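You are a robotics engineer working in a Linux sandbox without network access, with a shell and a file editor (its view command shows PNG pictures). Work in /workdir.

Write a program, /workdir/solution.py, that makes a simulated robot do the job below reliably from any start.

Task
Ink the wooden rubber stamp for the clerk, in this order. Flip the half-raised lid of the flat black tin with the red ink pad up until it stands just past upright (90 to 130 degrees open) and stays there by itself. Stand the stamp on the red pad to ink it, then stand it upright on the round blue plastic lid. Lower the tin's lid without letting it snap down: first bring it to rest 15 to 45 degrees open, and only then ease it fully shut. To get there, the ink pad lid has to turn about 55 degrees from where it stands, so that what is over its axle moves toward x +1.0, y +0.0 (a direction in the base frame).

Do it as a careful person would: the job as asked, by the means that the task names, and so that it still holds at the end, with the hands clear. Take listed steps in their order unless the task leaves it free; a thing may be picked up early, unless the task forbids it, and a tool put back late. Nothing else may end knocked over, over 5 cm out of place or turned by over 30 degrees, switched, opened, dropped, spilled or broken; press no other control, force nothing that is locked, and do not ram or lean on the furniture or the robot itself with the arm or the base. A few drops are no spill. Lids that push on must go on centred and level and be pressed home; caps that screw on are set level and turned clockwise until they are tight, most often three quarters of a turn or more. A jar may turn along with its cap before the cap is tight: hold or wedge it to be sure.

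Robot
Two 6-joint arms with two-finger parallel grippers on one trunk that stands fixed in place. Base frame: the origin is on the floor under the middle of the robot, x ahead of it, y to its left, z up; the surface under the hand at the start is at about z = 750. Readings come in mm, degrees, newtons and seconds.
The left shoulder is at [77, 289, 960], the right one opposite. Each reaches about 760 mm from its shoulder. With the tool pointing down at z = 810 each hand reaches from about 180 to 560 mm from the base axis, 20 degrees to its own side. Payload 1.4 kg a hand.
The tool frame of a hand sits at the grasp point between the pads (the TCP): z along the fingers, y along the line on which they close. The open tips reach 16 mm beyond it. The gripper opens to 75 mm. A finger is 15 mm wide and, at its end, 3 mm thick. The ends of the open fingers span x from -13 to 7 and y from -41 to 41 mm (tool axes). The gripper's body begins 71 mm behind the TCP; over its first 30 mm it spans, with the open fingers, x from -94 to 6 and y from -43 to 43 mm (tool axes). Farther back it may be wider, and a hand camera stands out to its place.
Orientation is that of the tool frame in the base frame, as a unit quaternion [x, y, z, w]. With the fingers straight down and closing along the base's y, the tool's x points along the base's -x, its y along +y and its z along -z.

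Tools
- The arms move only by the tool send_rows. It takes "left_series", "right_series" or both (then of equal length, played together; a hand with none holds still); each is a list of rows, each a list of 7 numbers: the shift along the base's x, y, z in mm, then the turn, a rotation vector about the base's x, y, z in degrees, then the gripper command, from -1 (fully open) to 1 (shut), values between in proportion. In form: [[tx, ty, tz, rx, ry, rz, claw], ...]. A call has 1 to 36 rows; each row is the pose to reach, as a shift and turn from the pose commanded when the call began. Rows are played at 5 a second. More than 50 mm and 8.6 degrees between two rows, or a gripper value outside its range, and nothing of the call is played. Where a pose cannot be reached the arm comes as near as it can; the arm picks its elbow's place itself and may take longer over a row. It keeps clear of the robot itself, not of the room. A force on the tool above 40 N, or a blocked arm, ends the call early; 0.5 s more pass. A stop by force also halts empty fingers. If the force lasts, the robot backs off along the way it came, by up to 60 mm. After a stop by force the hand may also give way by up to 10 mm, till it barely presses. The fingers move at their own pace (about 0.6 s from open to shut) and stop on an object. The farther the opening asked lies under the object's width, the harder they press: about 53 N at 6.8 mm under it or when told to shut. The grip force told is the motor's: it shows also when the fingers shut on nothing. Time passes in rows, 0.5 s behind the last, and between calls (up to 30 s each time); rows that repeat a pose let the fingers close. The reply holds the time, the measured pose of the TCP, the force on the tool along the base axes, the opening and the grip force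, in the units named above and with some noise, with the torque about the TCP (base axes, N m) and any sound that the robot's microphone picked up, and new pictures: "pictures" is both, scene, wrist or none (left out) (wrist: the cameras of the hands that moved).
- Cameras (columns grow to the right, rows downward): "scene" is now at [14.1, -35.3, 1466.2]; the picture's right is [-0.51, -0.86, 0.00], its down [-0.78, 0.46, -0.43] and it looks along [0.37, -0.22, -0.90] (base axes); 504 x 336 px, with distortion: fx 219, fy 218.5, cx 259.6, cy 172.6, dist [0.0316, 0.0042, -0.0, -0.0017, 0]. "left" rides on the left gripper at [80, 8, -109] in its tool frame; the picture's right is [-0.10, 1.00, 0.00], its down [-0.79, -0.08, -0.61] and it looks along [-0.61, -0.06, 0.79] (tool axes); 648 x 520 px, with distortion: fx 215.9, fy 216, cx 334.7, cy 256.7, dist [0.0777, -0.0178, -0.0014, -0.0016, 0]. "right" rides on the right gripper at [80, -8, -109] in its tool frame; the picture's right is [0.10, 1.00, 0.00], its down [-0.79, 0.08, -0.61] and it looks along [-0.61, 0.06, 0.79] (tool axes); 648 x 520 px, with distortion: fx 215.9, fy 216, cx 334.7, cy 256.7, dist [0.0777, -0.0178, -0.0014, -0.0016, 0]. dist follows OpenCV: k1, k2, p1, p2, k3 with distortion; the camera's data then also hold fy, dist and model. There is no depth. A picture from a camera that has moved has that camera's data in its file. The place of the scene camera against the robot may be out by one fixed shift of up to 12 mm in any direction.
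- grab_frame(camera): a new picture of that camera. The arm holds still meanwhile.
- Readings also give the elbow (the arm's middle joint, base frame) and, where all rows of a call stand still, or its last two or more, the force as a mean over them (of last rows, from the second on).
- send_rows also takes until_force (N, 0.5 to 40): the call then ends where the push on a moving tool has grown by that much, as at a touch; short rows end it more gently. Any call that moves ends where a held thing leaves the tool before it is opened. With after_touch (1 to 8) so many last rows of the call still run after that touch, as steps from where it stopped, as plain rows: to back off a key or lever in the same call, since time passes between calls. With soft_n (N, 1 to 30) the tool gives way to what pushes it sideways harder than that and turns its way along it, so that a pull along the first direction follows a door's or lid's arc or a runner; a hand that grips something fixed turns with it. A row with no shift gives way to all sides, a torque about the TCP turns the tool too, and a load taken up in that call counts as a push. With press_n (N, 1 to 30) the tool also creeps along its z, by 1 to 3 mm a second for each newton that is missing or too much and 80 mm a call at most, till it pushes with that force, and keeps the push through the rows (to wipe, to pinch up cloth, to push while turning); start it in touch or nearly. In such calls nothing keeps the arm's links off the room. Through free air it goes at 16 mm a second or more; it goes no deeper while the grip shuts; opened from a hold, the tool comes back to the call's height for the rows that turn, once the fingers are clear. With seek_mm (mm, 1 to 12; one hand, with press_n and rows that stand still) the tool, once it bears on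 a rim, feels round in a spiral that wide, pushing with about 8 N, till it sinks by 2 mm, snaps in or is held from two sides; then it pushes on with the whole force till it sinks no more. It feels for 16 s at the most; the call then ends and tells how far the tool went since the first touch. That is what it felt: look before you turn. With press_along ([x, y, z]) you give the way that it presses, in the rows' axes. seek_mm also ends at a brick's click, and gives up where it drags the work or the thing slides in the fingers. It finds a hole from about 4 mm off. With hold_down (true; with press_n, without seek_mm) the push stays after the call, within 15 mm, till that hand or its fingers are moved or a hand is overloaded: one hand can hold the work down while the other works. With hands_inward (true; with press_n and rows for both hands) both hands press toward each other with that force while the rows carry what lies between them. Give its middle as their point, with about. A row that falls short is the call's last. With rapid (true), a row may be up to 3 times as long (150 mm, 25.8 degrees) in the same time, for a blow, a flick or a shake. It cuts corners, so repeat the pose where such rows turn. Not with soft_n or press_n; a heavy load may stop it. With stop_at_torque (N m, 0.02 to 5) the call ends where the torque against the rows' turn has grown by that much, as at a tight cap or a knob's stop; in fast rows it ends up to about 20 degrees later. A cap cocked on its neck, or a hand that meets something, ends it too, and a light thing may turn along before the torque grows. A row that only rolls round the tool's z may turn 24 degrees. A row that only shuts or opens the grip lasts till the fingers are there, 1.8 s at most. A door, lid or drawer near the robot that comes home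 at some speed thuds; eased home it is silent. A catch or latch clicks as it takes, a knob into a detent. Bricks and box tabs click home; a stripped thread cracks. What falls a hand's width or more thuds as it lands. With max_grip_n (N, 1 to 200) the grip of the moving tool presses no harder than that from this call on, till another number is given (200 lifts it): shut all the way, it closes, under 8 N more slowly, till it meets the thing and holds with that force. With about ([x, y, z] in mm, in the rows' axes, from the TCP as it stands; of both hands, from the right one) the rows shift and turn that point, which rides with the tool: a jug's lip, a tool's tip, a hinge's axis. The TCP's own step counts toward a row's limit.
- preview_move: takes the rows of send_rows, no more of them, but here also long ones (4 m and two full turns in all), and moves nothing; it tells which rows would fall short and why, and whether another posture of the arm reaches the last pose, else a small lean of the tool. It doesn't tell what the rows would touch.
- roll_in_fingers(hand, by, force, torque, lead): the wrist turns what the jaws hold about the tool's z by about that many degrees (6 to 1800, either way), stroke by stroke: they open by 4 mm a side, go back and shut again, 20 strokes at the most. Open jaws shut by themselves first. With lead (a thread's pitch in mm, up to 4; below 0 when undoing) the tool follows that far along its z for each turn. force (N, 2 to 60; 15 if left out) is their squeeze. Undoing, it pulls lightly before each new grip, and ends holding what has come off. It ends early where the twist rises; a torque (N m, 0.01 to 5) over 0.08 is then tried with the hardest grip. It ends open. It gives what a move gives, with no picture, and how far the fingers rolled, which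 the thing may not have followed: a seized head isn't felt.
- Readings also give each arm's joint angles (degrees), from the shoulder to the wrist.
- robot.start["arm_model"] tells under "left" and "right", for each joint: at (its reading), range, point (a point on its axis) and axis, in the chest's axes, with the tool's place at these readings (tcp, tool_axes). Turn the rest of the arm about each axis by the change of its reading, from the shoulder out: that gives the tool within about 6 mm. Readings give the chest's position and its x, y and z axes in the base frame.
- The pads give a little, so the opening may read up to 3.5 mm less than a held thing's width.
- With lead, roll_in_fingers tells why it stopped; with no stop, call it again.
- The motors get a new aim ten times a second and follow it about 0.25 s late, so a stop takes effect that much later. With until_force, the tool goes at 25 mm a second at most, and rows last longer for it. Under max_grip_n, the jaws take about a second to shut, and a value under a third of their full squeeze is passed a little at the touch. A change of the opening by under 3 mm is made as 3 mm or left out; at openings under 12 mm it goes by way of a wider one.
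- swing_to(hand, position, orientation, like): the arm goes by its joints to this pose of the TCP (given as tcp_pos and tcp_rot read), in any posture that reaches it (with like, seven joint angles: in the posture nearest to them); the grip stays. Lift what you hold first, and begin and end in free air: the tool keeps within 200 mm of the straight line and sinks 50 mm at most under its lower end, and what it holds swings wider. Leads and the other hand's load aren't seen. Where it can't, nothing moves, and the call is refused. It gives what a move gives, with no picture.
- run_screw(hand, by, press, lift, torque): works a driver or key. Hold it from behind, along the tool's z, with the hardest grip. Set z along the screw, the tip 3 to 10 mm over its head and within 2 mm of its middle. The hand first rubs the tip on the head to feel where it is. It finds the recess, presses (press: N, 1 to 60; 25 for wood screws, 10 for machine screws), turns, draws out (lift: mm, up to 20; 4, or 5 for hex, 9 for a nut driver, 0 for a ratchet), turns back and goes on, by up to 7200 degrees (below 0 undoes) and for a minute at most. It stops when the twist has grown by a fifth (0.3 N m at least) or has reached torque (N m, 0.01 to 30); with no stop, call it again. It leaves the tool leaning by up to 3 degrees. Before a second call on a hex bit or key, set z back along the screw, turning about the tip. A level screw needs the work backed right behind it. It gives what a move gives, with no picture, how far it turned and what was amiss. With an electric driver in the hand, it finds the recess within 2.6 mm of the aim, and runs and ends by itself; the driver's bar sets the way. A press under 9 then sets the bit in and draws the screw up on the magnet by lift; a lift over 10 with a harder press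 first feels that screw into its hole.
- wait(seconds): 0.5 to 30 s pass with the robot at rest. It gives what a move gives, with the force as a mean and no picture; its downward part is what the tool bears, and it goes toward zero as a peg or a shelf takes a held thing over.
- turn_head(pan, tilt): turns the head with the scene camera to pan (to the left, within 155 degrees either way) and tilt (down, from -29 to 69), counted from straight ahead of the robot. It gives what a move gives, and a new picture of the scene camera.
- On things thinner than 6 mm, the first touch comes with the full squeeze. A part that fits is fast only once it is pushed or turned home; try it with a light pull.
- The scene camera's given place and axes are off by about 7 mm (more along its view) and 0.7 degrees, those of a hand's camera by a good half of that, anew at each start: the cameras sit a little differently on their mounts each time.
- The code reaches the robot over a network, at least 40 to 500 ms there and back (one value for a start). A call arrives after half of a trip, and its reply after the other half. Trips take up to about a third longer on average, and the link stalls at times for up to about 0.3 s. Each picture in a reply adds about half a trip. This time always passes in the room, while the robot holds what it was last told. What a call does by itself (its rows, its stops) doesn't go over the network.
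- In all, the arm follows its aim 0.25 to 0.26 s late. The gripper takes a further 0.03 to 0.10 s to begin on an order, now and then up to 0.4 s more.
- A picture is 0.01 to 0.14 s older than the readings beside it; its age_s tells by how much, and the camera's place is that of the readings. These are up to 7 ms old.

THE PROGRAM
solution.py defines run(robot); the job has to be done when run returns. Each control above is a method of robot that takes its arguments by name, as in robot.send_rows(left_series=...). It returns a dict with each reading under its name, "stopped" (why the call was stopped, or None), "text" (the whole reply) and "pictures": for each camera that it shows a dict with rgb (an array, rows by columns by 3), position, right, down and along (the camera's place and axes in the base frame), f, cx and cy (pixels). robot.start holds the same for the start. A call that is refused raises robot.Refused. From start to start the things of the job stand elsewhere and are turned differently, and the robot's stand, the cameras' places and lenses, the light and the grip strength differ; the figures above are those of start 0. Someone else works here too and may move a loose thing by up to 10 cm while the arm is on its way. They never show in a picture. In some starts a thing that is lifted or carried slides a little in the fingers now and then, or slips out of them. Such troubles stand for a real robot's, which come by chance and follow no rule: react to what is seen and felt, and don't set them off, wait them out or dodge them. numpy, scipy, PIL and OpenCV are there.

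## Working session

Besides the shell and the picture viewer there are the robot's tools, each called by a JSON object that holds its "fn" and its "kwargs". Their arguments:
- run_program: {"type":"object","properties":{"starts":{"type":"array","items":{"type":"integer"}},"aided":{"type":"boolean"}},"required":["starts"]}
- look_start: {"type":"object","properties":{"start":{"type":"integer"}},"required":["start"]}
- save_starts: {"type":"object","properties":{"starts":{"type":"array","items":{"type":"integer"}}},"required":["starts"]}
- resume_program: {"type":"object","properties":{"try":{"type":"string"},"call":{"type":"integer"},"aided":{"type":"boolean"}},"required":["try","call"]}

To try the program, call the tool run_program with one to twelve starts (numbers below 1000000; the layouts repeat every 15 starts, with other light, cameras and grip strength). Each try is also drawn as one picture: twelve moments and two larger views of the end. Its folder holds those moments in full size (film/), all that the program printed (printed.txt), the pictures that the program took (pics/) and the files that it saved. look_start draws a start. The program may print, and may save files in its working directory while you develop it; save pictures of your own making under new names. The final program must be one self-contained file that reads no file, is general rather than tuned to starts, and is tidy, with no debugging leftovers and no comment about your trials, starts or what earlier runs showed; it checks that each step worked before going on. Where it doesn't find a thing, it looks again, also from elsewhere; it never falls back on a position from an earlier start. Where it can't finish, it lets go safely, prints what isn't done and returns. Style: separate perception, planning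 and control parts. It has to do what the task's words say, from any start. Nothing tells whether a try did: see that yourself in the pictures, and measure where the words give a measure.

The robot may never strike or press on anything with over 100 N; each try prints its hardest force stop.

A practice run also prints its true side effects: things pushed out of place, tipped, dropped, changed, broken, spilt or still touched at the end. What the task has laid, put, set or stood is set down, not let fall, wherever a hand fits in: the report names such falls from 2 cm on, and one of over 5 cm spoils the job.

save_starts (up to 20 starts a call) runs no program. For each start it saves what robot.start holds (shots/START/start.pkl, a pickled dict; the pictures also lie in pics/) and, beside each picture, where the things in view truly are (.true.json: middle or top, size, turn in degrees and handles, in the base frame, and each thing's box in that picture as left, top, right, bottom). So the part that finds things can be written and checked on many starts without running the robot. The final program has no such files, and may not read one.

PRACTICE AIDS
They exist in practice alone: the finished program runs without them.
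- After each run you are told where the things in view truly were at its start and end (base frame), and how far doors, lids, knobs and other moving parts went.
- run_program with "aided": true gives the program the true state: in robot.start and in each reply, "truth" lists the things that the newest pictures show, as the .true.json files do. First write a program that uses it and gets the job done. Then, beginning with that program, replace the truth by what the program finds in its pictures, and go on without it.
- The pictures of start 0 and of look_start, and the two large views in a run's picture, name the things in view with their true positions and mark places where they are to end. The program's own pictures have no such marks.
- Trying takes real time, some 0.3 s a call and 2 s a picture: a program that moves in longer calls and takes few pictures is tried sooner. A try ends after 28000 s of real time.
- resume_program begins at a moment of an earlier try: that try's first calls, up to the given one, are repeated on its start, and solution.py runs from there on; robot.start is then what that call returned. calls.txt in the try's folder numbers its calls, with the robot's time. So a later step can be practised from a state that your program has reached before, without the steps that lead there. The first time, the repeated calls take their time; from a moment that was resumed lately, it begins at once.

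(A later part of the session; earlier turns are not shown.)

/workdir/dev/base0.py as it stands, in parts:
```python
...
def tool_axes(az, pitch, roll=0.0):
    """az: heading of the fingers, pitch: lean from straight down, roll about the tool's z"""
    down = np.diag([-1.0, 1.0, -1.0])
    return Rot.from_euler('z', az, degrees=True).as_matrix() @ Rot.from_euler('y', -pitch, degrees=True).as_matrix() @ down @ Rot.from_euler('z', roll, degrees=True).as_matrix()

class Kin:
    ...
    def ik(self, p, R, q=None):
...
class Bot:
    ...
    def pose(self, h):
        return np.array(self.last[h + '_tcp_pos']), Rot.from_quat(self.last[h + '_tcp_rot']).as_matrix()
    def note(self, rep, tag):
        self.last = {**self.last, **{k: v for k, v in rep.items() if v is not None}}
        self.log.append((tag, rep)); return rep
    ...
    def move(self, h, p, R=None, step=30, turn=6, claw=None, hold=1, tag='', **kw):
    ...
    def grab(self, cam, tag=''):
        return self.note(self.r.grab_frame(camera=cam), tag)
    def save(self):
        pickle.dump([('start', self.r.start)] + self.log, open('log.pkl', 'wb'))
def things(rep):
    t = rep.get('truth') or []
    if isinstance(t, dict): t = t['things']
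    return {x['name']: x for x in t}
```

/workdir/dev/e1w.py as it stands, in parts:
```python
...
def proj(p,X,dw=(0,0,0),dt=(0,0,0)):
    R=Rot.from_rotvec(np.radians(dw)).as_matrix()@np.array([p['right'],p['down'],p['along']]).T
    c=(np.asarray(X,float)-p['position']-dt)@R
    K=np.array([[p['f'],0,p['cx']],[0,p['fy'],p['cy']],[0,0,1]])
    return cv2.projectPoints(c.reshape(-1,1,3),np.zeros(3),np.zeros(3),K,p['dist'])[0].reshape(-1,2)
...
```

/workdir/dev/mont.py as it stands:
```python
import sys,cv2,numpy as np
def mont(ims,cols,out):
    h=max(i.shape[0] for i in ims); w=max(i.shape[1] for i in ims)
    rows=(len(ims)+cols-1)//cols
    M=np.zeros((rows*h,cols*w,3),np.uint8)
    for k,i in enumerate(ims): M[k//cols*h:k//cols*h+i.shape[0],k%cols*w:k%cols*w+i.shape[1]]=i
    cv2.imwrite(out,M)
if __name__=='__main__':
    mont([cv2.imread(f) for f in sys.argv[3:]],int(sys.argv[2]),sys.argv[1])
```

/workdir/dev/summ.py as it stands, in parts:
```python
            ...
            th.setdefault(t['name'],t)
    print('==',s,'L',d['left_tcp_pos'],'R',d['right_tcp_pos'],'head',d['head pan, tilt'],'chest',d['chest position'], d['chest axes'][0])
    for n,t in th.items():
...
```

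{"fn": "run_program", "kwargs": {"starts": [0], "aided": true}}

```text
start 0: the program ran to its end; ended at 56 s after 31 calls; force stops 0; side effects: none; picture: runs/003_start0/film.png
truly, at the start (base frame, mm): ink pad lid middle [441.0, 50.0, 796.0], turned to 54.9 degrees (shut 0.0, open 180.0); rubber stamp middle [574.0, -168.0, 789.0], turned -83.0 degrees; ink pad middle [420.0, 50.0, 757.0], turned -90.0 degrees; tub lid middle [350.0, -150.0, 755.0], turned -90.0 degrees; stiff large envelope middle [522.0, 300.0, 820.0], turned -82.0 degrees; stiff large envelope middle [524.0, 300.0, 821.0], turned -82.0 degrees; stiff large envelope middle [523.0, 305.0, 824.0], turned -82.0 degrees; large envelope middle [523.0, 307.0, 826.0], its own corners [[355.0, 384.0, 826.0], [389.0, 178.0, 826.0], [691.0, 229.0, 826.0], [656.0, 435.0, 826.0]], 100% lying open; stiff large envelope middle [521.0, 306.0, 823.0], turned -82.0 degrees; stiff large envelope middle [520.0, 304.0, 819.0], turned -82.0 degrees; stiff large envelope middle [521.0, 302.0, 817.0], turned -82.0 degrees; stiff large envelope middle [521.0, 302.0, 816.0], turned -82.0 degrees; large envelope middle [529.0, 305.0, 827.0], its own corners [[361.0, 383.0, 829.0], [396.0, 177.0, 827.0], [697.0, 227.0, 829.0], [663.0, 433.0, 826.0]], 100% lying open; stiff large envelope middle [521.0, 306.0, 815.0], turned -82.0 degrees; stiff large envelope middle [521.0, 306.0, 813.0], turned -82.0 degrees; stiff large envelope middle [517.0, 313.0, 809.0], turned -82.0 degrees
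truly, at the end (base frame, mm): ink pad lid middle [421.0, 50.0, 769.0], turned to 0.6 degrees (shut 0.0, open 180.0); rubber stamp middle [574.0, -168.0, 789.0], turned -83.0 degrees; ink pad middle [421.0, 50.0, 757.0], turned -90.0 degrees; tub lid middle [350.0, -150.0, 755.0], turned -90.0 degrees; desk drawer middle [431.0, -33.0, 613.0], slid to 21.0 (shut 0.0, open 320.0); stiff large envelope middle [522.0, 300.0, 820.0], turned -82.0 degrees; stiff large envelope middle [524.0, 300.0, 821.0], turned -82.0 degrees; stiff large envelope middle [521.0, 302.0, 816.0], turned -82.0 degrees; stiff large envelope middle [521.0, 302.0, 817.0], turned -82.0 degrees; stiff large envelope middle [520.0, 304.0, 819.0], turned -82.0 degrees; stiff large envelope middle [523.0, 305.0, 824.0], turned -82.0 degrees; stiff large envelope middle [521.0, 306.0, 813.0], turned -82.0 degrees; stiff large envelope middle [521.0, 306.0, 823.0], turned -82.0 degrees; stiff large envelope middle [521.0, 306.0, 815.0], turned -82.0 degrees; stiff large envelope middle [514.0, 310.0, 797.0], turned -84.0 degrees; stiff large envelope middle [513.0, 310.0, 796.0], turned -84.0 degrees
truly, parts that move: ink pad lid turns from 0 (shut) to 180 (open) degrees: 54.9 at the start, 0.6 to 110 on the way, 0.6 at the end; desk drawer slides from 0 (shut) to 320 (open) mm: 21 at the start, 21 to 21 on the way, 21 at the end
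7.8, 0.0, 116.8, -7.5, 104.9, 15.3] None
   lid 98.7 [421.0, 50.0, 757.0] -90.0 []
open105 err [-0.  -0.3  1.3] [ 0.  0. -0.] F [-3.8, 2.4, 0.7] q [34.9, 29.6, 0.0, 114.3, -7.2, 103.9, 14.3] None
   lid 110.0 [421.0, 50.0, 757.0] -90.0 []
back err [ 1.6  1.8 -7.6] [ 0.7  0.8 -0.4] F [4.1, -2.7, -1.5] q [37.1, 25.7, 0.0, 119.5, -6.9, 105.1, 15.7] None
   lid 110.0 [421.0, 50.0, 757.0] -90.0 []
up err [-1.  -1.5  7.3] [-0.4 -1.3  0.1] F [-5.3, 3.5, -0.6] q [32.5, 41.8, 0.0, 62.9, 59.6, 94.8, 16.9] None
over err [-2.   0.8 -3.7] [0.6 1.  0.2] F [-6.1, 3.2, -2.6] q [28.9, 62.7, 0.0, 31.6, 72.3, 93.6, 13.7] None
behind err [ 0.9  2.1 -6.3] [0.4 0.6 0.1] F [5.6, -3.4, -0.6] q [29.3, 58.5, 0.0, 55.0, 52.7, 93.7, 13.9] None
   lid 109.7 [421.0, 50.0, 757.0] -90.0 []
close105 err [ 1.3 -0.1  0.1] [-0.2 -0.  -0.2] F [5.1, -2.3, -0.8] q [30.5, 52.0, 0.0, 63.4, 49.9, 93.8, 14.8] None
   lid 96.8 [421.0, 50.0, 757.0] -90.0 []
close90 err [-0.1 -0.6 -0.3] [-0.2  0.1 -0.2] F [4.3, -1.7, -0.9] q [31.5, 48.1, 0.0, 69.7, 47.6, 93.9, 15.8] None
   lid 84.0 [421.0, 50.0, 757.0] -90.0 []
close75 err [ 0.5 -0.8  1.6] [ 0.1 -0.1  0.2] F [5.3, -3.0, -0.3] q [32.7, 44.9, 0.0, 75.0, 45.7, 94.6, 17.2] None
   lid 70.7 [421.0, 50.0, 757.0] -90.0 []
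close60 err [-0.2  0.6  0.3] [-0.  -0.2  0.1] F [4.7, -2.7, -1.1] q [33.9, 39.7, 0.0, 83.9, 42.0, 94.9, 18.3] None
   lid 49.3 [421.0, 50.0, 757.0] -90.0 []
close45 err [-0.5  0.3 -0.2] [ 0.   0.2 -0.1] F [5.1, -3.3, -1.0] q [34.9, 38.3, 0.0, 88.4, 39.3, 95.0, 19.2] None
   lid 34.8 [421.0, 50.0, 757.0] -90.0 []
   lid 34.8 [421.0, 50.0, 757.0] -90.0 []
close30 err [ 0.2 -0.4  0.5] [-0.1  0.2 -0.1] F [4.4, -2.3, -0.7] q [35.8, 37.5, 0.0, 92.2, 36.2, 95.1, 20.0] None
   lid 22.4 [421.0, 50.0, 757.0] -90.0 []
   lid 22.4 [421.0, 50.0, 757.0] -90.0 []
close20 err [-0.2  0.5  0.2] [-0.1  0.2 -0.1] F [5.7, -2.1, -0.7] q [36.2, 37.5, 0.0, 94.8, 33.8, 95.2, 20.4] None
   lid 13.0 [421.0, 50.0, 757.0] -90.0 []
   lid 13.0 [421.0, 50.0, 757.0] -90.0 []
close10 err [ 1.3 -0.6  3.1] [-0.1 -0.5  0.2] F [2.4, -1.1, -1.3] q [36.7, 37.5, 0.0, 96.5, 31.6, 95.8, 21.1] None
   lid 7.1 [421.0, 50.0, 757.0] -90.0 []
   lid 7.0 [421.0, 50.0, 757.0] -90.0 []
close0 err [ 2.2 -1.6  5.8] [-0.7 -1.1  0.1] F [0.2, -0.8, 1.1] q [36.9, 37.6, 0.0, 98.5, 28.7, 95.7, 21.3] None
   lid 0.7 [421.0, 50.0, 757.0] -90.0 []
end err [ -5.3   3.4 -12.5] [ 1.2  1.4 -0. ] F [0.4, 0.4, -2.3] q [36.9, 34.8, 0.0, 94.2, 38.9, 95.7, 21.2] None
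   lid 0.6 [421.0, 50.0, 757.0] -90.0 []
```

```bash
cd /workdir; head -18 runs/003_start0/printed.txt | cut -c1-120; cat > dev/e2v.py <<'E'
import pickle,numpy as np,cv2,sys
sys.path.insert(0,'dev')
from mont import mont
L=pickle.load(open('runs/003_start0/log.pkl','rb'))
P={t:r['pictures']['left'] for t,r in L if r.get('pictures') and 'left' in r['pictures']}
mont([P[k]['rgb'][100:400,150:520,::-1] for k in ['pre2','open55','open75','open105','back','behind','close60','close30','close0','end']],5,'view/m.png')
E
python3 dev/e2v.py
```

```text
away err [ 0.4 -1.3 -3. ] [-0.5  0.5 -0.2] F [0.1, 0.7, -1.8] q [-6.8, -0.9, 0.0, 101.7, 79.5, 90.0, -6.6] None
pre err [ 1.6 -2.2  5.1] [-0.9 -0.3  0.5] F [0.2, -0.9, 2.3] q [45.4, 9.8, 0.0, 130.2, -1.4, 111.0, 23.1] None
pre2 err [-0.8  0.   0.2] [ 0.6 -0.  -0.3] F [-2.2, 1.1, 3.7] q [43.7, 20.6, 0.0, 131.9, -13.5, 110.0, 20.6] None
   lid 54.9 [420.0, 50.0, 757.0] -90.0 []
open55 err [-2.2  1.8 -3. ] [ 0.3  0.  -0.1] F [-2.9, 2.0, 2.0] q [40.7, 23.7, 0.0, 128.3, -13.9, 107.9, 18.6] None
   lid 57.2 [421.0, 50.0, 757.0] -90.0 []
open65 err [0.6 0.1 0.1] [-0.  -0.2 -0. ] F [-2.6, 1.9, 0.7] q [39.4, 23.9, 0.0, 125.1, -11.5, 107.1, 17.7] None
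   lid 69.4 [421.0, 50.0, 757.0] -90.0 []
open75 err [-0.7 -0.3 -0.6] [-0.5  0.3  0.1] F [-3.4, 1.3, 2.2] q [38.2, 24.7, 0.0, 122.6, -9.9, 105.9, 17.3] None
   lid 78.1 [421.0, 50.0, 757.0] -90.0 []
open85 err [ 0.1 -0.3  0.5] [ 0.1 -0.1 -0.3] F [-4.3, 1.6, 0.5] q [37.1, 26.0, 0.0, 119.6, -8.5, 105.4, 15.7] None
   lid 88.4 [421.0, 50.0, 757.0] -90.0 []
open95 err [0.2 0.2 0.3] [ 0.1 -0.1  0.3] F [-3.9, 2.8, -0.1] q [36.0, 27.8, 0.0, 116.8, -7.5, 104.9, 15.3] None
   lid 98.7 [421.0, 50.0, 757.0] -90.0 []
open105 err [-0.  -0.3  1.3] [ 0.  0. -0.] F [-3.8, 2.4, 0.7] q [34.9, 29.6, 0.0, 114.3, -7.2, 103.9, 14.3] None
   lid 110.0 [421.0, 50.0, 757.0] -90.0 []
back err [ 1.6  1.8 -7.6] [ 0.7  0.8 -0.4] F [4.1, -2.7, -1.5] q [37.1, 25.7, 0.0, 119.5, -6.9, 105.1, 15.7] None
   lid 110.0 [421.0, 50.0, 757.0] -90.0 []
```

View /workdir/view/m.png

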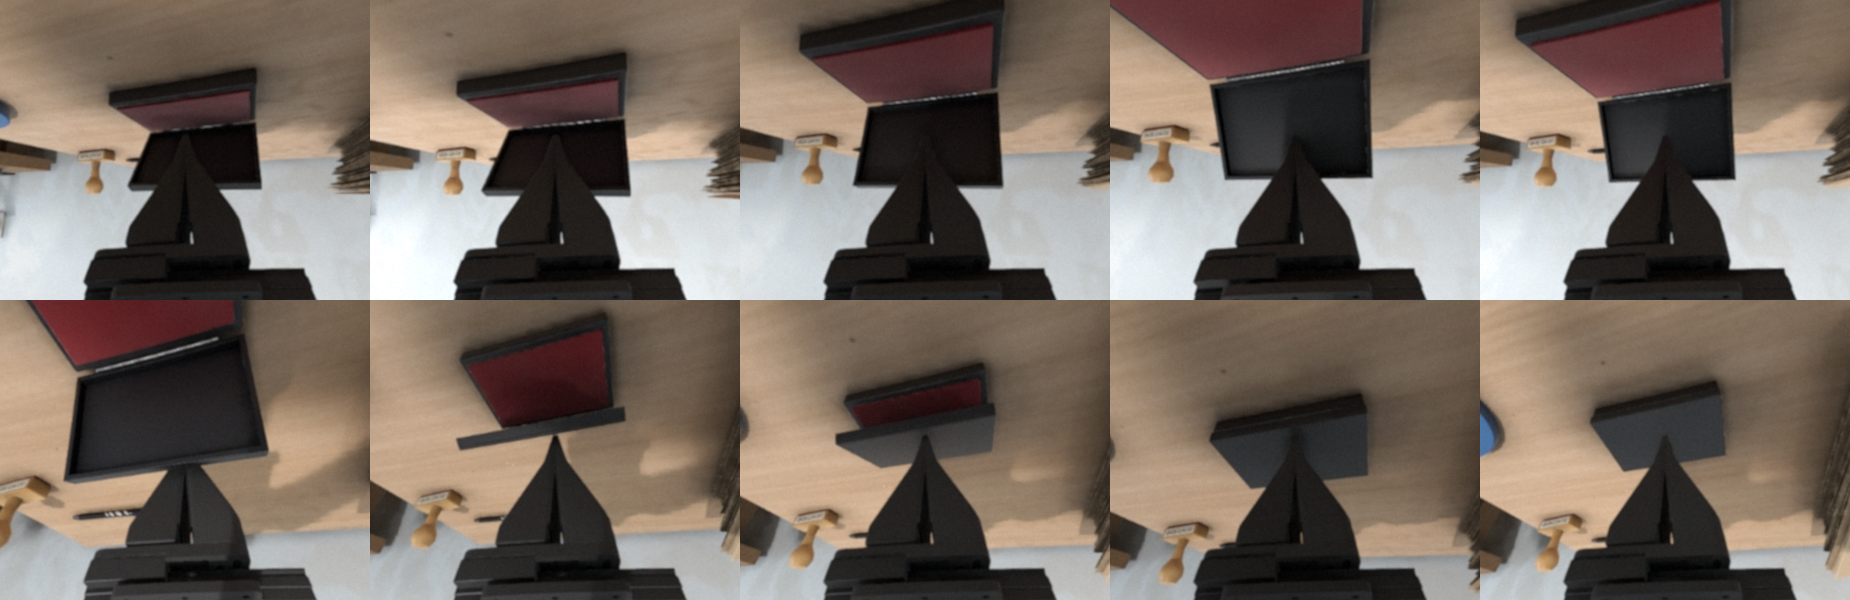

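```bash
cd /workdir; cat > dev/e3.py <<'E'
def run(robot):
    import io, contextlib
    with contextlib.redirect_stdout(io.StringIO()):
        go(robot)
def go(robot):
    b = Bot(robot)
    T = things(robot.start)
    tin = np.array(T['ink pad']['centre']); st = np.array(T['rubber stamp']['centre'])
    rng = np.random.default_rng(int(st[0]))
    park = {'left': [250, 340, 1000], 'right': [250, -340, 1000]}
    for h in park: b.move(h, park[h], tool_axes(0, 0), tag='park')
    b.note(robot.turn_head(pan=0, tilt=60), 'head')
    for h in ['right', 'left']:
        k = Kin(robot.start, h); n = 0
        while n < 12:
            tgt = st if (n >= 8 and h == 'right') else tin
            az0 = np.degrees(np.arctan2(tgt[1] - k.pt[0][1], tgt[0] - k.pt[0][0]))
            az = az0 + rng.uniform(-45, 45); pitch = rng.uniform(-5, 50)
            R = tool_axes(az, pitch)
            d = np.array([np.cos(np.radians(az)), np.sin(np.radians(az)), 0])
            p = tgt + d * rng.uniform(-130, 0) + np.r_[rng.uniform(-30, 30, 2), 0]; p[2] = rng.uniform(880, 950)
            q, e = k.ik(p, R)
            if e > 1 or q[2] < 25 or (np.minimum(q - k.lim[:, 0], k.lim[:, 1] - q) < 4).any(): continue
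            b.move(h, p, R, tag='mv', claw=[-1, -1, -1, 0, -1, 1][n % 6], hold=3)
            b.grab(h, 'pic'); n += 1
            if n % 4 == 0:
                b.move(h, p + [6, 5, 8], R, tag='mv'); b.grab(h, 'pic')
        b.move(h, b.pose(h)[0] + [-30, 0, 50], tag='up', claw=-1)
        b.move(h, park[h], tool_axes(0, 0), tag='park')
    b.save()
E
cat dev/base0.py dev/e3.py > solution.py
```

```text
(no output)
```

{"fn": "run_program", "kwargs": {"starts": [0,3,5,6,11], "aided": true}}

```text
start 0: the program ran to its end; ended at 89 s after 67 calls; force stops 0; side effects: none; picture: runs/004_start0/film.png
truly, at the start (base frame, mm): ink pad lid middle [441.0, 50.0, 796.0], turned to 54.9 degrees (shut 0.0, open 180.0); rubber stamp middle [574.0, -168.0, 789.0], turned -83.0 degrees; ink pad middle [420.0, 50.0, 757.0], turned -90.0 degrees; tub lid middle [350.0, -150.0, 755.0], turned -90.0 degrees; stiff large envelope middle [522.0, 300.0, 820.0], turned -82.0 degrees; stiff large envelope middle [524.0, 300.0, 821.0], turned -82.0 degrees; stiff large envelope middle [523.0, 305.0, 824.0], turned -82.0 degrees; large envelope middle [523.0, 307.0, 826.0], its own corners [[355.0, 384.0, 826.0], [389.0, 178.0, 826.0], [691.0, 229.0, 826.0], [656.0, 435.0, 826.0]], 100% lying open; stiff large envelope middle [521.0, 306.0, 823.0], turned -82.0 degrees; stiff large envelope middle [520.0, 304.0, 819.0], turned -82.0 degrees; stiff large envelope middle [521.0, 302.0, 817.0], turned -82.0 degrees; stiff large envelope middle [521.0, 302.0, 816.0], turned -82.0 degrees; large envelope middle [529.0, 305.0, 827.0], its own corners [[361.0, 383.0, 829.0], [396.0, 177.0, 827.0], [697.0, 227.0, 829.0], [663.0, 433.0, 826.0]], 100% lying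 open; stiff large envelope middle [521.0, 306.0, 815.0], turned -82.0 degrees; stiff large envelope middle [521.0, 306.0, 813.0], turned -82.0 degrees; stiff large envelope middle [517.0, 313.0, 809.0], turned -82.0 degrees
truly, at the end (base frame, mm): ink pad lid middle [441.0, 50.0, 796.0], turned to 54.9 degrees (shut 0.0, open 180.0); rubber stamp middle [574.0, -168.0, 789.0], turned -83.0 degrees; ink pad middle [420.0, 50.0, 757.0], turned -90.0 degrees; tub lid middle [350.0, -150.0, 755.0], turned -90.0 degrees; large envelope middle [523.0, 307.0, 826.0], its own corners [[355.0, 384.0, 826.0], [389.0, 178.0, 826.0], [691.0, 229.0, 826.0], [656.0, 435.0, 826.0]], 100% lying open; stiff large envelope middle [521.0, 306.0, 823.0], turned -82.0 degrees; stiff large envelope middle [523.0, 305.0, 824.0], turned -82.0 degrees; stiff large envelope middle [520.0, 304.0, 819.0], turned -82.0 degrees; stiff large envelope middle [522.0, 300.0, 820.0], turned -82.0 degrees; stiff large envelope middle [524.0, 300.0, 821.0], turned -82.0 degrees; stiff large envelope middle [521.0, 302.0, 817.0], turned -82.0 degrees; stiff large envelope middle [517.0, 313.0, 809.0], turned -82.0 degrees; stiff large envelope middle [518.0, 314.0, 811.0], turned -82.0 degrees; stiff large envelope middle [516.0, 314.0, 808.0], turned -82.0 degrees; stiff large envelope middle [521.0, 302.0, 816.0], turned -82.0 degrees; stiff large envelope middle [521.0, 306.0, 815.0], turned -82.0 degrees
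truly, parts that move: ink pad lid turns from 0 (shut) to 180 (open) degrees: 54.9 at the start, 54.9 to 54.9 on the way, 54.9 at the end; desk drawer slides from 0 (shut) to 320 (open) mm: 21 at the start, 21 to 21 on the way, 21 at the end

start 3: the program ran to its end; ended at 96 s after 67 calls; force stops 0; side effects: none; picture: runs/004_start3/film.png
truly, at the start (base frame, mm): ink pad lid middle [441.0, 100.0, 796.0], turned to 54.9 degrees (shut 0.0, open 180.0); rubber stamp middle [460.0, -16.0, 789.0], turned 158.0 degrees; ink pad middle [420.0, 100.0, 757.0], turned -90.0 degrees; tub lid middle [350.0, -100.0, 755.0], turned -90.0 degrees; stiff large envelope middle [522.0, 350.0, 820.0], turned -82.0 degrees; stiff large envelope middle [524.0, 350.0, 821.0], turned -82.0 degrees; stiff large envelope middle [523.0, 355.0, 824.0], turned -82.0 degrees; large envelope middle [523.0, 357.0, 826.0], its own corners [[355.0, 434.0, 826.0], [389.0, 228.0, 826.0], [691.0, 279.0, 826.0], [656.0, 485.0, 826.0]], 100% lying open; stiff large envelope middle [521.0, 356.0, 823.0], turned -82.0 degrees; stiff large envelope middle [520.0, 354.0, 819.0], turned -82.0 degrees; stiff large envelope middle [521.0, 352.0, 817.0], turned -82.0 degrees; stiff large envelope middle [521.0, 352.0, 816.0], turned -82.0 degrees; large envelope middle [529.0, 355.0, 827.0], its own corners [[361.0, 433.0, 829.0], [396.0, 227.0, 827.0], [697.0, 277.0, 829.0], [663.0, 483.0, 826.0]], 100% lying open; stiff large envelope middle [521.0, 356.0, 815.0], turned -82.0 degrees; stiff large envelope middle [521.0, 356.0, 813.0], turned -82.0 degrees; stiff large envelope middle [517.0, 363.0, 809.0], turned -82.0 degrees
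truly, at the end (base frame, mm): ink pad lid middle [441.0, 100.0, 796.0], turned to 54.9 degrees (shut 0.0, open 180.0); rubber stamp middle [460.0, -16.0, 789.0], turned 158.0 degrees; ink pad middle [420.0, 100.0, 757.0], turned -90.0 degrees; tub lid middle [350.0, -100.0, 755.0], turned -90.0 degrees; large envelope middle [523.0, 357.0, 826.0], its own corners [[355.0, 434.0, 826.0], [389.0, 228.0, 826.0], [691.0, 279.0, 826.0], [656.0, 485.0, 826.0]], 100% lying open; stiff large envelope middle [521.0, 356.0, 823.0], turned -82.0 degrees; stiff large envelope middle [523.0, 355.0, 824.0], turned -82.0 degrees; stiff large envelope middle [520.0, 354.0, 819.0], turned -82.0 degrees; stiff large envelope middle [522.0, 350.0, 820.0], turned -82.0 degrees; stiff large envelope middle [524.0, 350.0, 821.0], turned -82.0 degrees; stiff large envelope middle [521.0, 352.0, 817.0], turned -82.0 degrees; stiff large envelope middle [521.0, 352.0, 816.0], turned -82.0 degrees; stiff large envelope middle [521.0, 356.0, 815.0], turned -82.0 degrees; stiff large envelope middle [517.0, 363.0, 809.0], turned -82.0 degrees; large envelope middle [529.0, 355.0, 827.0], its own corners [[361.0, 433.0, 829.0], [396.0, 227.0, 827.0], [697.0, 277.0, 829.0], [663.0, 483.0, 826.0]], 100% lying open; stiff large envelope middle [521.0, 356.0, 813.0], turned -82.0 degrees
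truly, parts that move: ink pad lid turns from 0 (shut) to 180 (open) degrees: 54.9 at the start, 54.9 to 54.9 on the way, 54.9 at the end; desk drawer slides from 0 (shut) to 320 (open) mm: 21 at the start, 21 to 21 on the way, 21 at the end

start 5: the program ran to its end; ended at 96 s after 67 calls; force stops 0; side effects: none; picture: runs/004_start5/film.png
truly, at the start (base frame, mm): ink pad lid middle [541.0, 150.0, 796.0], turned to 54.9 degrees (shut 0.0, open 180.0); rubber stamp middle [611.0, 83.0, 789.0], turned 110.0 degrees; ink pad middle [520.0, 150.0, 757.0], turned -90.0 degrees; tub lid middle [450.0, -50.0, 755.0], turned -90.0 degrees; stiff large envelope middle [622.0, 400.0, 820.0], turned -82.0 degrees; stiff large envelope middle [624.0, 400.0, 821.0], turned -82.0 degrees; stiff large envelope middle [620.0, 404.0, 819.0], turned -82.0 degrees; stiff large envelope middle [621.0, 406.0, 823.0], turned -82.0 degrees; stiff large envelope middle [623.0, 405.0, 824.0], turned -82.0 degrees; large envelope middle [623.0, 407.0, 826.0], its own corners [[455.0, 484.0, 826.0], [489.0, 278.0, 826.0], [791.0, 329.0, 826.0], [756.0, 535.0, 826.0]], 100% lying open; stiff large envelope middle [621.0, 402.0, 817.0], turned -82.0 degrees; stiff large envelope middle [621.0, 402.0, 816.0], turned -82.0 degrees; stiff large envelope middle [621.0, 406.0, 815.0], turned -82.0 degrees; stiff large envelope middle [621.0, 406.0, 813.0], turned -82.0 degrees; large envelope middle [629.0, 405.0, 827.0], its own corners [[461.0, 483.0, 829.0], [496.0, 277.0, 827.0], [797.0, 327.0, 829.0], [763.0, 533.0, 826.0]], 100% lying open; stiff large envelope middle [617.0, 413.0, 809.0], turned -82.0 degrees
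truly, at the end (base frame, mm): ink pad lid middle [541.0, 150.0, 796.0], turned to 54.9 degrees (shut 0.0, open 180.0); rubber stamp middle [611.0, 83.0, 789.0], turned 110.0 degrees; ink pad middle [520.0, 150.0, 757.0], turned -90.0 degrees; tub lid middle [450.0, -50.0, 755.0], turned -90.0 degrees; stiff large envelope middle [621.0, 406.0, 823.0], turned -82.0 degrees; large envelope middle [623.0, 407.0, 826.0], its own corners [[455.0, 484.0, 826.0], [489.0, 278.0, 826.0], [791.0, 329.0, 826.0], [756.0, 535.0, 826.0]], 100% lying open; stiff large envelope middle [620.0, 404.0, 819.0], turned -82.0 degrees; stiff large envelope middle [623.0, 405.0, 824.0], turned -82.0 degrees; stiff large envelope middle [622.0, 400.0, 820.0], turned -82.0 degrees; stiff large envelope middle [624.0, 400.0, 821.0], turned -82.0 degrees; stiff large envelope middle [621.0, 402.0, 817.0], turned -82.0 degrees; stiff large envelope middle [621.0, 402.0, 816.0], turned -82.0 degrees; stiff large envelope middle [617.0, 413.0, 809.0], turned -82.0 degrees; stiff large envelope middle [621.0, 406.0, 813.0], turned -82.0 degrees; stiff large envelope middle [616.0, 414.0, 808.0], turned -82.0 degrees; stiff large envelope middle [618.0, 414.0, 811.0], turned -82.0 degrees
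truly, parts that move: ink pad lid turns from 0 (shut) to 180 (open) degrees: 54.9 at the start, 54.9 to 54.9 on the way, 54.9 at the end; desk drawer slides from 0 (shut) to 320 (open) mm: 21 at the start, 21 to 21 on the way, 21 at the end

start 6: the program ran to its end; ended at 108 s after 67 calls; force stops 0; side effects: none; picture: runs/004_start6/film.png
truly, at the start (base frame, mm): ink pad lid middle [491.0, 100.0, 796.0], turned to 54.9 degrees (shut 0.0, open 180.0); rubber stamp middle [586.0, -43.0, 789.0], turned -138.0 degrees; ink pad middle [470.0, 100.0, 757.0], turned -90.0 degrees; tub lid middle [400.0, -100.0, 755.0], turned -90.0 degrees; stiff large envelope middle [572.0, 350.0, 820.0], turned -82.0 degrees; stiff large envelope middle [574.0, 350.0, 821.0], turned -82.0 degrees; stiff large envelope middle [570.0, 354.0, 819.0], turned -82.0 degrees; stiff large envelope middle [573.0, 355.0, 824.0], turned -82.0 degrees; stiff large envelope middle [571.0, 356.0, 823.0], turned -82.0 degrees; large envelope middle [573.0, 357.0, 826.0], its own corners [[405.0, 434.0, 826.0], [439.0, 228.0, 826.0], [741.0, 279.0, 826.0], [706.0, 485.0, 826.0]], 100% lying open; stiff large envelope middle [571.0, 352.0, 817.0], turned -82.0 degrees; stiff large envelope middle [571.0, 352.0, 816.0], turned -82.0 degrees; stiff large envelope middle [571.0, 356.0, 815.0], turned -82.0 degrees; stiff large envelope middle [571.0, 356.0, 813.0], turned -82.0 degrees; large envelope middle [579.0, 355.0, 827.0], its own corners [[411.0, 433.0, 829.0], [446.0, 227.0, 827.0], [747.0, 277.0, 829.0], [713.0, 483.0, 826.0]], 100% lying open; stiff large envelope middle [567.0, 363.0, 809.0], turned -82.0 degrees
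truly, at the end (base frame, mm): ink pad lid middle [491.0, 100.0, 796.0], turned to 54.9 degrees (shut 0.0, open 180.0); rubber stamp middle [586.0, -43.0, 789.0], turned -138.0 degrees; ink pad middle [470.0, 100.0, 757.0], turned -90.0 degrees; tub lid middle [400.0, -100.0, 755.0], turned -90.0 degrees; large envelope middle [573.0, 357.0, 826.0], its own corners [[405.0, 434.0, 826.0], [439.0, 228.0, 826.0], [741.0, 279.0, 826.0], [706.0, 485.0, 826.0]], 100% lying open; stiff large envelope middle [571.0, 356.0, 823.0], turned -82.0 degrees; stiff large envelope middle [573.0, 355.0, 824.0], turned -82.0 degrees; stiff large envelope middle [570.0, 354.0, 819.0], turned -82.0 degrees; stiff large envelope middle [572.0, 350.0, 820.0], turned -82.0 degrees; stiff large envelope middle [574.0, 350.0, 821.0], turned -82.0 degrees; stiff large envelope middle [571.0, 352.0, 817.0], turned -82.0 degrees; stiff large envelope middle [571.0, 352.0, 816.0], turned -82.0 degrees; stiff large envelope middle [567.0, 363.0, 809.0], turned -82.0 degrees; stiff large envelope middle [571.0, 356.0, 815.0], turned -82.0 degrees; stiff large envelope middle [566.0, 364.0, 808.0], turned -82.0 degrees; stiff large envelope middle [568.0, 364.0, 811.0], turned -82.0 degrees
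truly, parts that move: ink pad lid turns from 0 (shut) to 180 (open) degrees: 54.9 at the start, 54.9 to 54.9 on the way, 54.9 at the end; desk drawer slides from 0 (shut) to 320 (open) mm: 21 at the start, 21 to 21 on the way, 21 at the end

start 11: the program ran to its end; ended at 97 s after 67 calls; force stops 0; side effects: none; picture: runs/004_start11/film.png
truly, at the start (base frame, mm): ink pad lid middle [541.0, 50.0, 796.0], turned to 54.9 degrees (shut 0.0, open 180.0); rubber stamp middle [643.0, -62.0, 789.0], turned -43.0 degrees; ink pad middle [520.0, 50.0, 757.0], turned -90.0 degrees; tub lid middle [450.0, -150.0, 755.0], turned -90.0 degrees; stiff large envelope middle [621.0, 306.0, 823.0], turned -82.0 degrees; large envelope middle [623.0, 307.0, 826.0], its own corners [[455.0, 384.0, 826.0], [489.0, 178.0, 826.0], [791.0, 229.0, 826.0], [756.0, 435.0, 826.0]], 100% lying open; stiff large envelope middle [620.0, 304.0, 819.0], turned -82.0 degrees; stiff large envelope middle [623.0, 305.0, 824.0], turned -82.0 degrees; stiff large envelope middle [622.0, 300.0, 820.0], turned -82.0 degrees; stiff large envelope middle [624.0, 300.0, 821.0], turned -82.0 degrees; stiff large envelope middle [621.0, 302.0, 817.0], turned -82.0 degrees; stiff large envelope middle [621.0, 302.0, 816.0], turned -82.0 degrees; stiff large envelope middle [621.0, 306.0, 815.0], turned -82.0 degrees; stiff large envelope middle [621.0, 306.0, 813.0], turned -82.0 degrees; stiff large envelope middle [617.0, 313.0, 809.0], turned -82.0 degrees; large envelope middle [629.0, 305.0, 827.0], its own corners [[461.0, 383.0, 829.0], [496.0, 177.0, 827.0], [797.0, 227.0, 829.0], [763.0, 433.0, 826.0]], 100% lying open
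truly, at the end (base frame, mm): ink pad lid middle [541.0, 50.0, 796.0], turned to 54.9 degrees (shut 0.0, open 180.0); rubber stamp middle [643.0, -62.0, 789.0], turned -43.0 degrees; ink pad middle [520.0, 50.0, 757.0], turned -90.0 degrees; tub lid middle [450.0, -150.0, 755.0], turned -90.0 degrees; large envelope middle [623.0, 307.0, 826.0], its own corners [[455.0, 384.0, 826.0], [489.0, 178.0, 826.0], [791.0, 229.0, 826.0], [756.0, 435.0, 826.0]], 100% lying open; stiff large envelope middle [621.0, 306.0, 823.0], turned -82.0 degrees; stiff large envelope middle [623.0, 305.0, 824.0], turned -82.0 degrees; stiff large envelope middle [620.0, 304.0, 819.0], turned -82.0 degrees; stiff large envelope middle [617.0, 313.0, 809.0], turned -82.0 degrees; stiff large envelope middle [616.0, 314.0, 808.0], turned -82.0 degrees; stiff large envelope middle [618.0, 314.0, 811.0], turned -82.0 degrees; stiff large envelope middle [622.0, 300.0, 820.0], turned -82.0 degrees; stiff large envelope middle [616.0, 314.0, 807.0], turned -82.0 degrees; stiff large envelope middle [621.0, 302.0, 817.0], turned -82.0 degrees; stiff large envelope middle [621.0, 306.0, 815.0], turned -82.0 degrees; stiff large envelope middle [624.0, 300.0, 821.0], turned -82.0 degrees
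truly, parts that move: ink pad lid turns from 0 (shut) to 180 (open) degrees: 54.9 at the start, 54.9 to 54.9 on the way, 54.9 at the end; desk drawer slides from 0 (shut) to 320 (open) mm: 21 at the start, 21 to 21 on the way, 21 at the end
```

```bash
cd /workdir; cat > dev/vis0.py <<'E'
import pickle, numpy as np, cv2
from scipy.spatial import ConvexHull
from scipy.spatial.transform import Rotation as Rot
from scipy.optimize import least_squares
def rot(v): return Rot.from_rotvec(np.radians(v)).as_matrix()
def frame(p, R=np.eye(3)):
    T = np.eye(4); T[:3, :3] = R; T[:3, 3] = p; return T
def put(T, X): return np.asarray(X, float) @ T[:3, :3].T + T[:3, 3]
inv = np.linalg.inv
class Solid:
    def __init__(s, V, look):
        s.V = np.asarray(V, float); s.look = look
        h = ConvexHull(s.V); s.N = h.equations[:, :3]; s.d = h.equations[:, 3]
        E = [(*np.delete(h.simplices[f], k), f, g) for f in range(len(s.N)) for k, g in enumerate(h.neighbors[f]) if f < g and s.N[f] @ s.N[g] < 0.99999]
        s.E = np.array(E); s.c = s.V.mean(0)
    def hit(s, o, D):
        a = -(s.N @ o + s.d); b = D @ s.N.T
        with np.errstate(divide='ignore', invalid='ignore'): t = a / b
        tin = np.where(b < 0, t, 0).max(1); tout = np.where(b > 0, t, np.inf).min(1)
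        return np.where(tin < tout, tin, np.inf)
def boxv(x0, x1, y0, y1, z0, z1): return [[x, y, z] for x in (x0, x1) for y in (y0, y1) for z in (z0, z1)]
def lathe(prof, n=24):
    a = np.arange(n) * 2 * np.pi / n
    return np.vstack([np.c_[r * np.cos(a), r * np.sin(a), z + 0 * a] for r, z in prof])
class Pic:
    def __init__(s, p):
        s.p = p; s.rgb = p['rgb']; s.h, s.w = s.rgb.shape[:2]
        s.T = frame(p['position'], Rot.from_matrix(np.array([p['right'], p['down'], p['along']]).T).as_matrix())
        s.f = np.array([p['f'], p['fy']]); s.c = np.array([p['cx'], p['cy']]); s.k = np.array(p['dist'])
        s.img = cv2.GaussianBlur(s.rgb.astype(np.float32), (0, 0), 0.7)
        R, G, B = np.log(cv2.GaussianBlur(s.rgb.astype(np.float32), (0, 0), 1.0) + 10).transpose(2, 0, 1)
        s.F = {'dark': -(R + G + B) / 3 * 0.7, 'red': (R - G) * 1.2, 'blue': (B - R) * 0.7, 'yellow': (G - B) * 3}
    def px(s, X):
        z = np.maximum(X[:, 2], 1e-3); x = X[:, 0] / z; y = X[:, 1] / z; r2 = np.minimum(x * x + y * y, 4)
        k1, k2, p1, p2, k3 = s.k; g = 1 + r2 * (k1 + r2 * (k2 + r2 * k3))
        return np.c_[x * g + 2 * p1 * x * y + p2 * (r2 + 2 * x * x), y * g + p1 * (r2 + 2 * y * y) + 2 * p2 * x * y] * s.f + s.c
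CUE = {('tin', None): 'dark', ('pad', 'tin'): 'red', ('pad', None): 'red', ('blue', None): 'blue', ('wood', None): 'yellow', ('sole', None): 'dark', ('grip', None): 'dark'}
def samples(pic, parts, which, gap=3.0):
    """parts: list of (solid, pose in camera)"""
    out = []
    for k in which:
        s, T = parts[k]; o = inv(T)[:3, 3]
        front = s.N @ o + s.d > 0
        E = s.E[front[s.E[:, 2]] != front[s.E[:, 3]]]
        A = put(T, s.V[E[:, 0]]); B = put(T, s.V[E[:, 1]])
        ok = (A[:, 2] > 15) & (B[:, 2] > 15); E, A, B = E[ok], A[ok], B[ok]
        if not len(E): continue
        n = np.minimum(np.linalg.norm(pic.px(A) - pic.px(B), axis=1), 400) / gap
        cum = np.r_[0, np.cumsum(n)]; u = np.arange(0.5, cum[-1]); e = np.searchsorted(cum, u) - 1; t = (u - cum[e]) / n[e]
        X = A[e] + t[:, None] * (B[e] - A[e]); tan = B[e] - A[e]
        side = np.cross(tan, X); side /= np.linalg.norm(side, axis=1)[:, None]
        side *= np.sign(((X - put(T, s.c)) * side).sum(1))[:, None]
        side *= np.linalg.norm(X, axis=1)[:, None] / pic.f[0]
        def first(D):
            H = np.array([q.hit(inv(U)[:3, 3], D @ U[:3, :3]) for q, U in parts])
            return np.where(np.isfinite(H.min(0)), H.argmin(0), -1)
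        ins = first(X - 0.5 * side); outs = first(X + 2.0 * side)
        uv = pic.px(X); tv = pic.px(X + 0.01 * tan) - uv; nv = np.c_[tv[:, 1], -tv[:, 0]]; nv /= np.linalg.norm(nv, axis=1)[:, None] + 1e-9
        nv *= np.sign(((pic.px(X + side) - uv) * nv).sum(1))[:, None]
        for i in range(len(X)):
            cue = CUE.get((s.look, parts[outs[i]][0].look if outs[i] >= 0 else None))
            if ins[i] == k and cue and 6 < uv[i, 0] < pic.w - 7 and 6 < uv[i, 1] < pic.h - 7:
                out.append((k, E[e[i], 0], E[e[i], 1], t[i], uv[i], nv[i], cue))
    return out
def look(img, P): return cv2.remap(img, P[..., 0].astype(np.float32), P[..., 1].astype(np.float32), cv2.INTER_LINEAR, borderMode=cv2.BORDER_REPLICATE)
def match(pic, uv, nv, cues, reach):
    s = np.arange(-reach - 3, reach + 3.1, 0.5); tv = np.c_[-nv[:, 1], nv[:, 0]]
    P = uv[:, None] + s[None, :, None] * nv[:, None]
    prof = np.zeros(P.shape[:2]); cues = np.array(cues)
    for c in set(cues):
        m = cues == c; prof[m] = np.mean([look(pic.F[c], P[m] + d * tv[m, None]) for d in (-1, 0, 1)], 0)
    step = prof[:, :-6] - prof[:, 6:]; ss = s[3:-3]
    j = (np.minimum(step, 0.25 + 0.3 * step) * (1 - 0.4 * (ss / (reach + 1.5)) ** 2))[:, 3:-3].argmax(1) + 3
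    r = np.arange(len(uv)); strength = step[r, j]
    col = np.mean([look(pic.img, P + d * tv[:, None]) for d in (-1, 0, 1)], 0)
    dirn = col[r, j] - col[r, j + 6]
    g = ((col[:, :-2] - col[:, 2:]) * dirn[:, None]).sum(2)[:, 2:-2]
    near = np.abs(np.arange(len(ss))[None] - j[:, None]) <= 2
    i = np.where(near, g, -1e9).argmax(1)
    a, b, c = g[r, i - 1], g[r, i], g[r, i + 1]
    off = ss[i] + 0.5 * np.clip(0.5 * (a - c) / np.minimum(a - 2 * b + c, -1e-6), -1, 1)
    return off, strength
def align(pic, uv, nv, cues, reach):
    g = np.arange(-reach, reach + 1, 2.0); S = np.stack(np.meshgrid(g, g), -1).reshape(-1, 2)
    tot = np.zeros(len(S)); cues = np.array(cues)
    for c in set(cues):
        m = cues == c; F = cv2.GaussianBlur(pic.F[c], (0, 0), 1.5); P = uv[m][:, None] + S[None]
        tot += np.clip(look(F, P - 2.5 * nv[m][:, None]) - look(F, P + 2.5 * nv[m][:, None]), -0.2, 0.4).sum(0)
    return S[tot.argmax()]
def draw(pic, uv, nv=None, off=None, z=3, good=None):
    im = cv2.resize((255 * (pic.rgb[:, :, ::-1] / 255.) ** 0.75).astype(np.uint8), None, fx=z, fy=z, interpolation=cv2.INTER_CUBIC)
    for i, p in enumerate(uv):
        cv2.circle(im, tuple(((p + 0.5) * z * 16 - 8).astype(int)), 16, (0, 255, 0) if good is None or good[i] else (0, 0, 255), -1, cv2.LINE_AA, 4)
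    return im
E
cat > dev/fing.py <<'E'
import pickle,numpy as np,cv2,sys
sys.path.insert(0,'dev')
from mont import mont
from vis0 import *
L=pickle.load(open('runs/004_start0/log.pkl','rb'))
ims=[];last=None;seen=set()
for t,r in L:
    if t=='pic':
        h=list(r['pictures'])[0]; w=last[h+'_grip_width']
        if h=='right' and round(w/10) not in seen and (len(seen)>0 or r['pictures'][h]['along'][2]>-0.6):
            seen.add(round(w/10)); p=Pic(r['pictures'][h]); print(w)
            Tt=frame(last[h+'_tcp_pos'],Rot.from_quat(last[h+'_tcp_rot']).as_matrix()); print(np.round(inv(Tt)@p.T,3))
            im=cv2.resize((255*(p.rgb[210:420,160:510,::-1]/255.)**0.55).astype(np.uint8),None,fx=3,fy=3,interpolation=cv2.INTER_CUBIC)
            for x in range(160,510,20): cv2.line(im,((x-160)*3+1,0),((x-160)*3+1,8),(0,0,255)); cv2.putText(im,str(x),((x-160)*3-10,20),0,0.35,(0,0,255))
            for y in range(220,420,20): cv2.line(im,(0,(y-210)*3+1),(8,(y-210)*3+1),(0,0,255)); cv2.putText(im,str(y),(10,(y-210)*3+5),0,0.35,(0,0,255))
            ims.append(im)
    elif 'left_tcp_pos' in r: last=r
mont([ims[0],ims[-1]],1,'view/m.png')
E
python3 dev/fing.py
```

```text
75.0
[[ 9.60000e-02 -7.87000e-01 -6.10000e-01  8.04550e+01]
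 [ 9.95000e-01  7.80000e-02  5.70000e-02 -7.90300e+00]
 [ 3.00000e-03 -6.13000e-01  7.90000e-01 -1.09394e+02]
 [ 0.00000e+00  0.00000e+00  0.00000e+00  1.00000e+00]]
38.1
[[ 9.70000e-02 -7.86000e-01 -6.11000e-01  8.02730e+01]
 [ 9.95000e-01  7.70000e-02  5.80000e-02 -8.17800e+00]
 [ 1.00000e-03 -6.14000e-01  7.89000e-01 -1.08902e+02]
 [ 0.00000e+00  0.00000e+00  0.00000e+00  1.00000e+00]]
0.0
[[ 9.7000e-02 -7.8600e-01 -6.1000e-01  8.0204e+01]
 [ 9.9500e-01  7.9000e-02  5.7000e-02 -8.3650e+00]
 [ 3.0000e-03 -6.1300e-01  7.9000e-01 -1.0932e+02]
 [ 0.0000e+00  0.0000e+00  0.0000e+00  1.0000e+00]]
74.7
[[ 9.7000e-02 -7.8700e-01 -6.1000e-01  8.0443e+01]
 [ 9.9500e-01  7.8000e-02  5.8000e-02 -8.2870e+00]
 [ 2.0000e-03 -6.1200e-01  7.9100e-01 -1.0888e+02]
 [ 0.0000e+00  0.0000e+00  0.0000e+00  1.0000e+00]]
```

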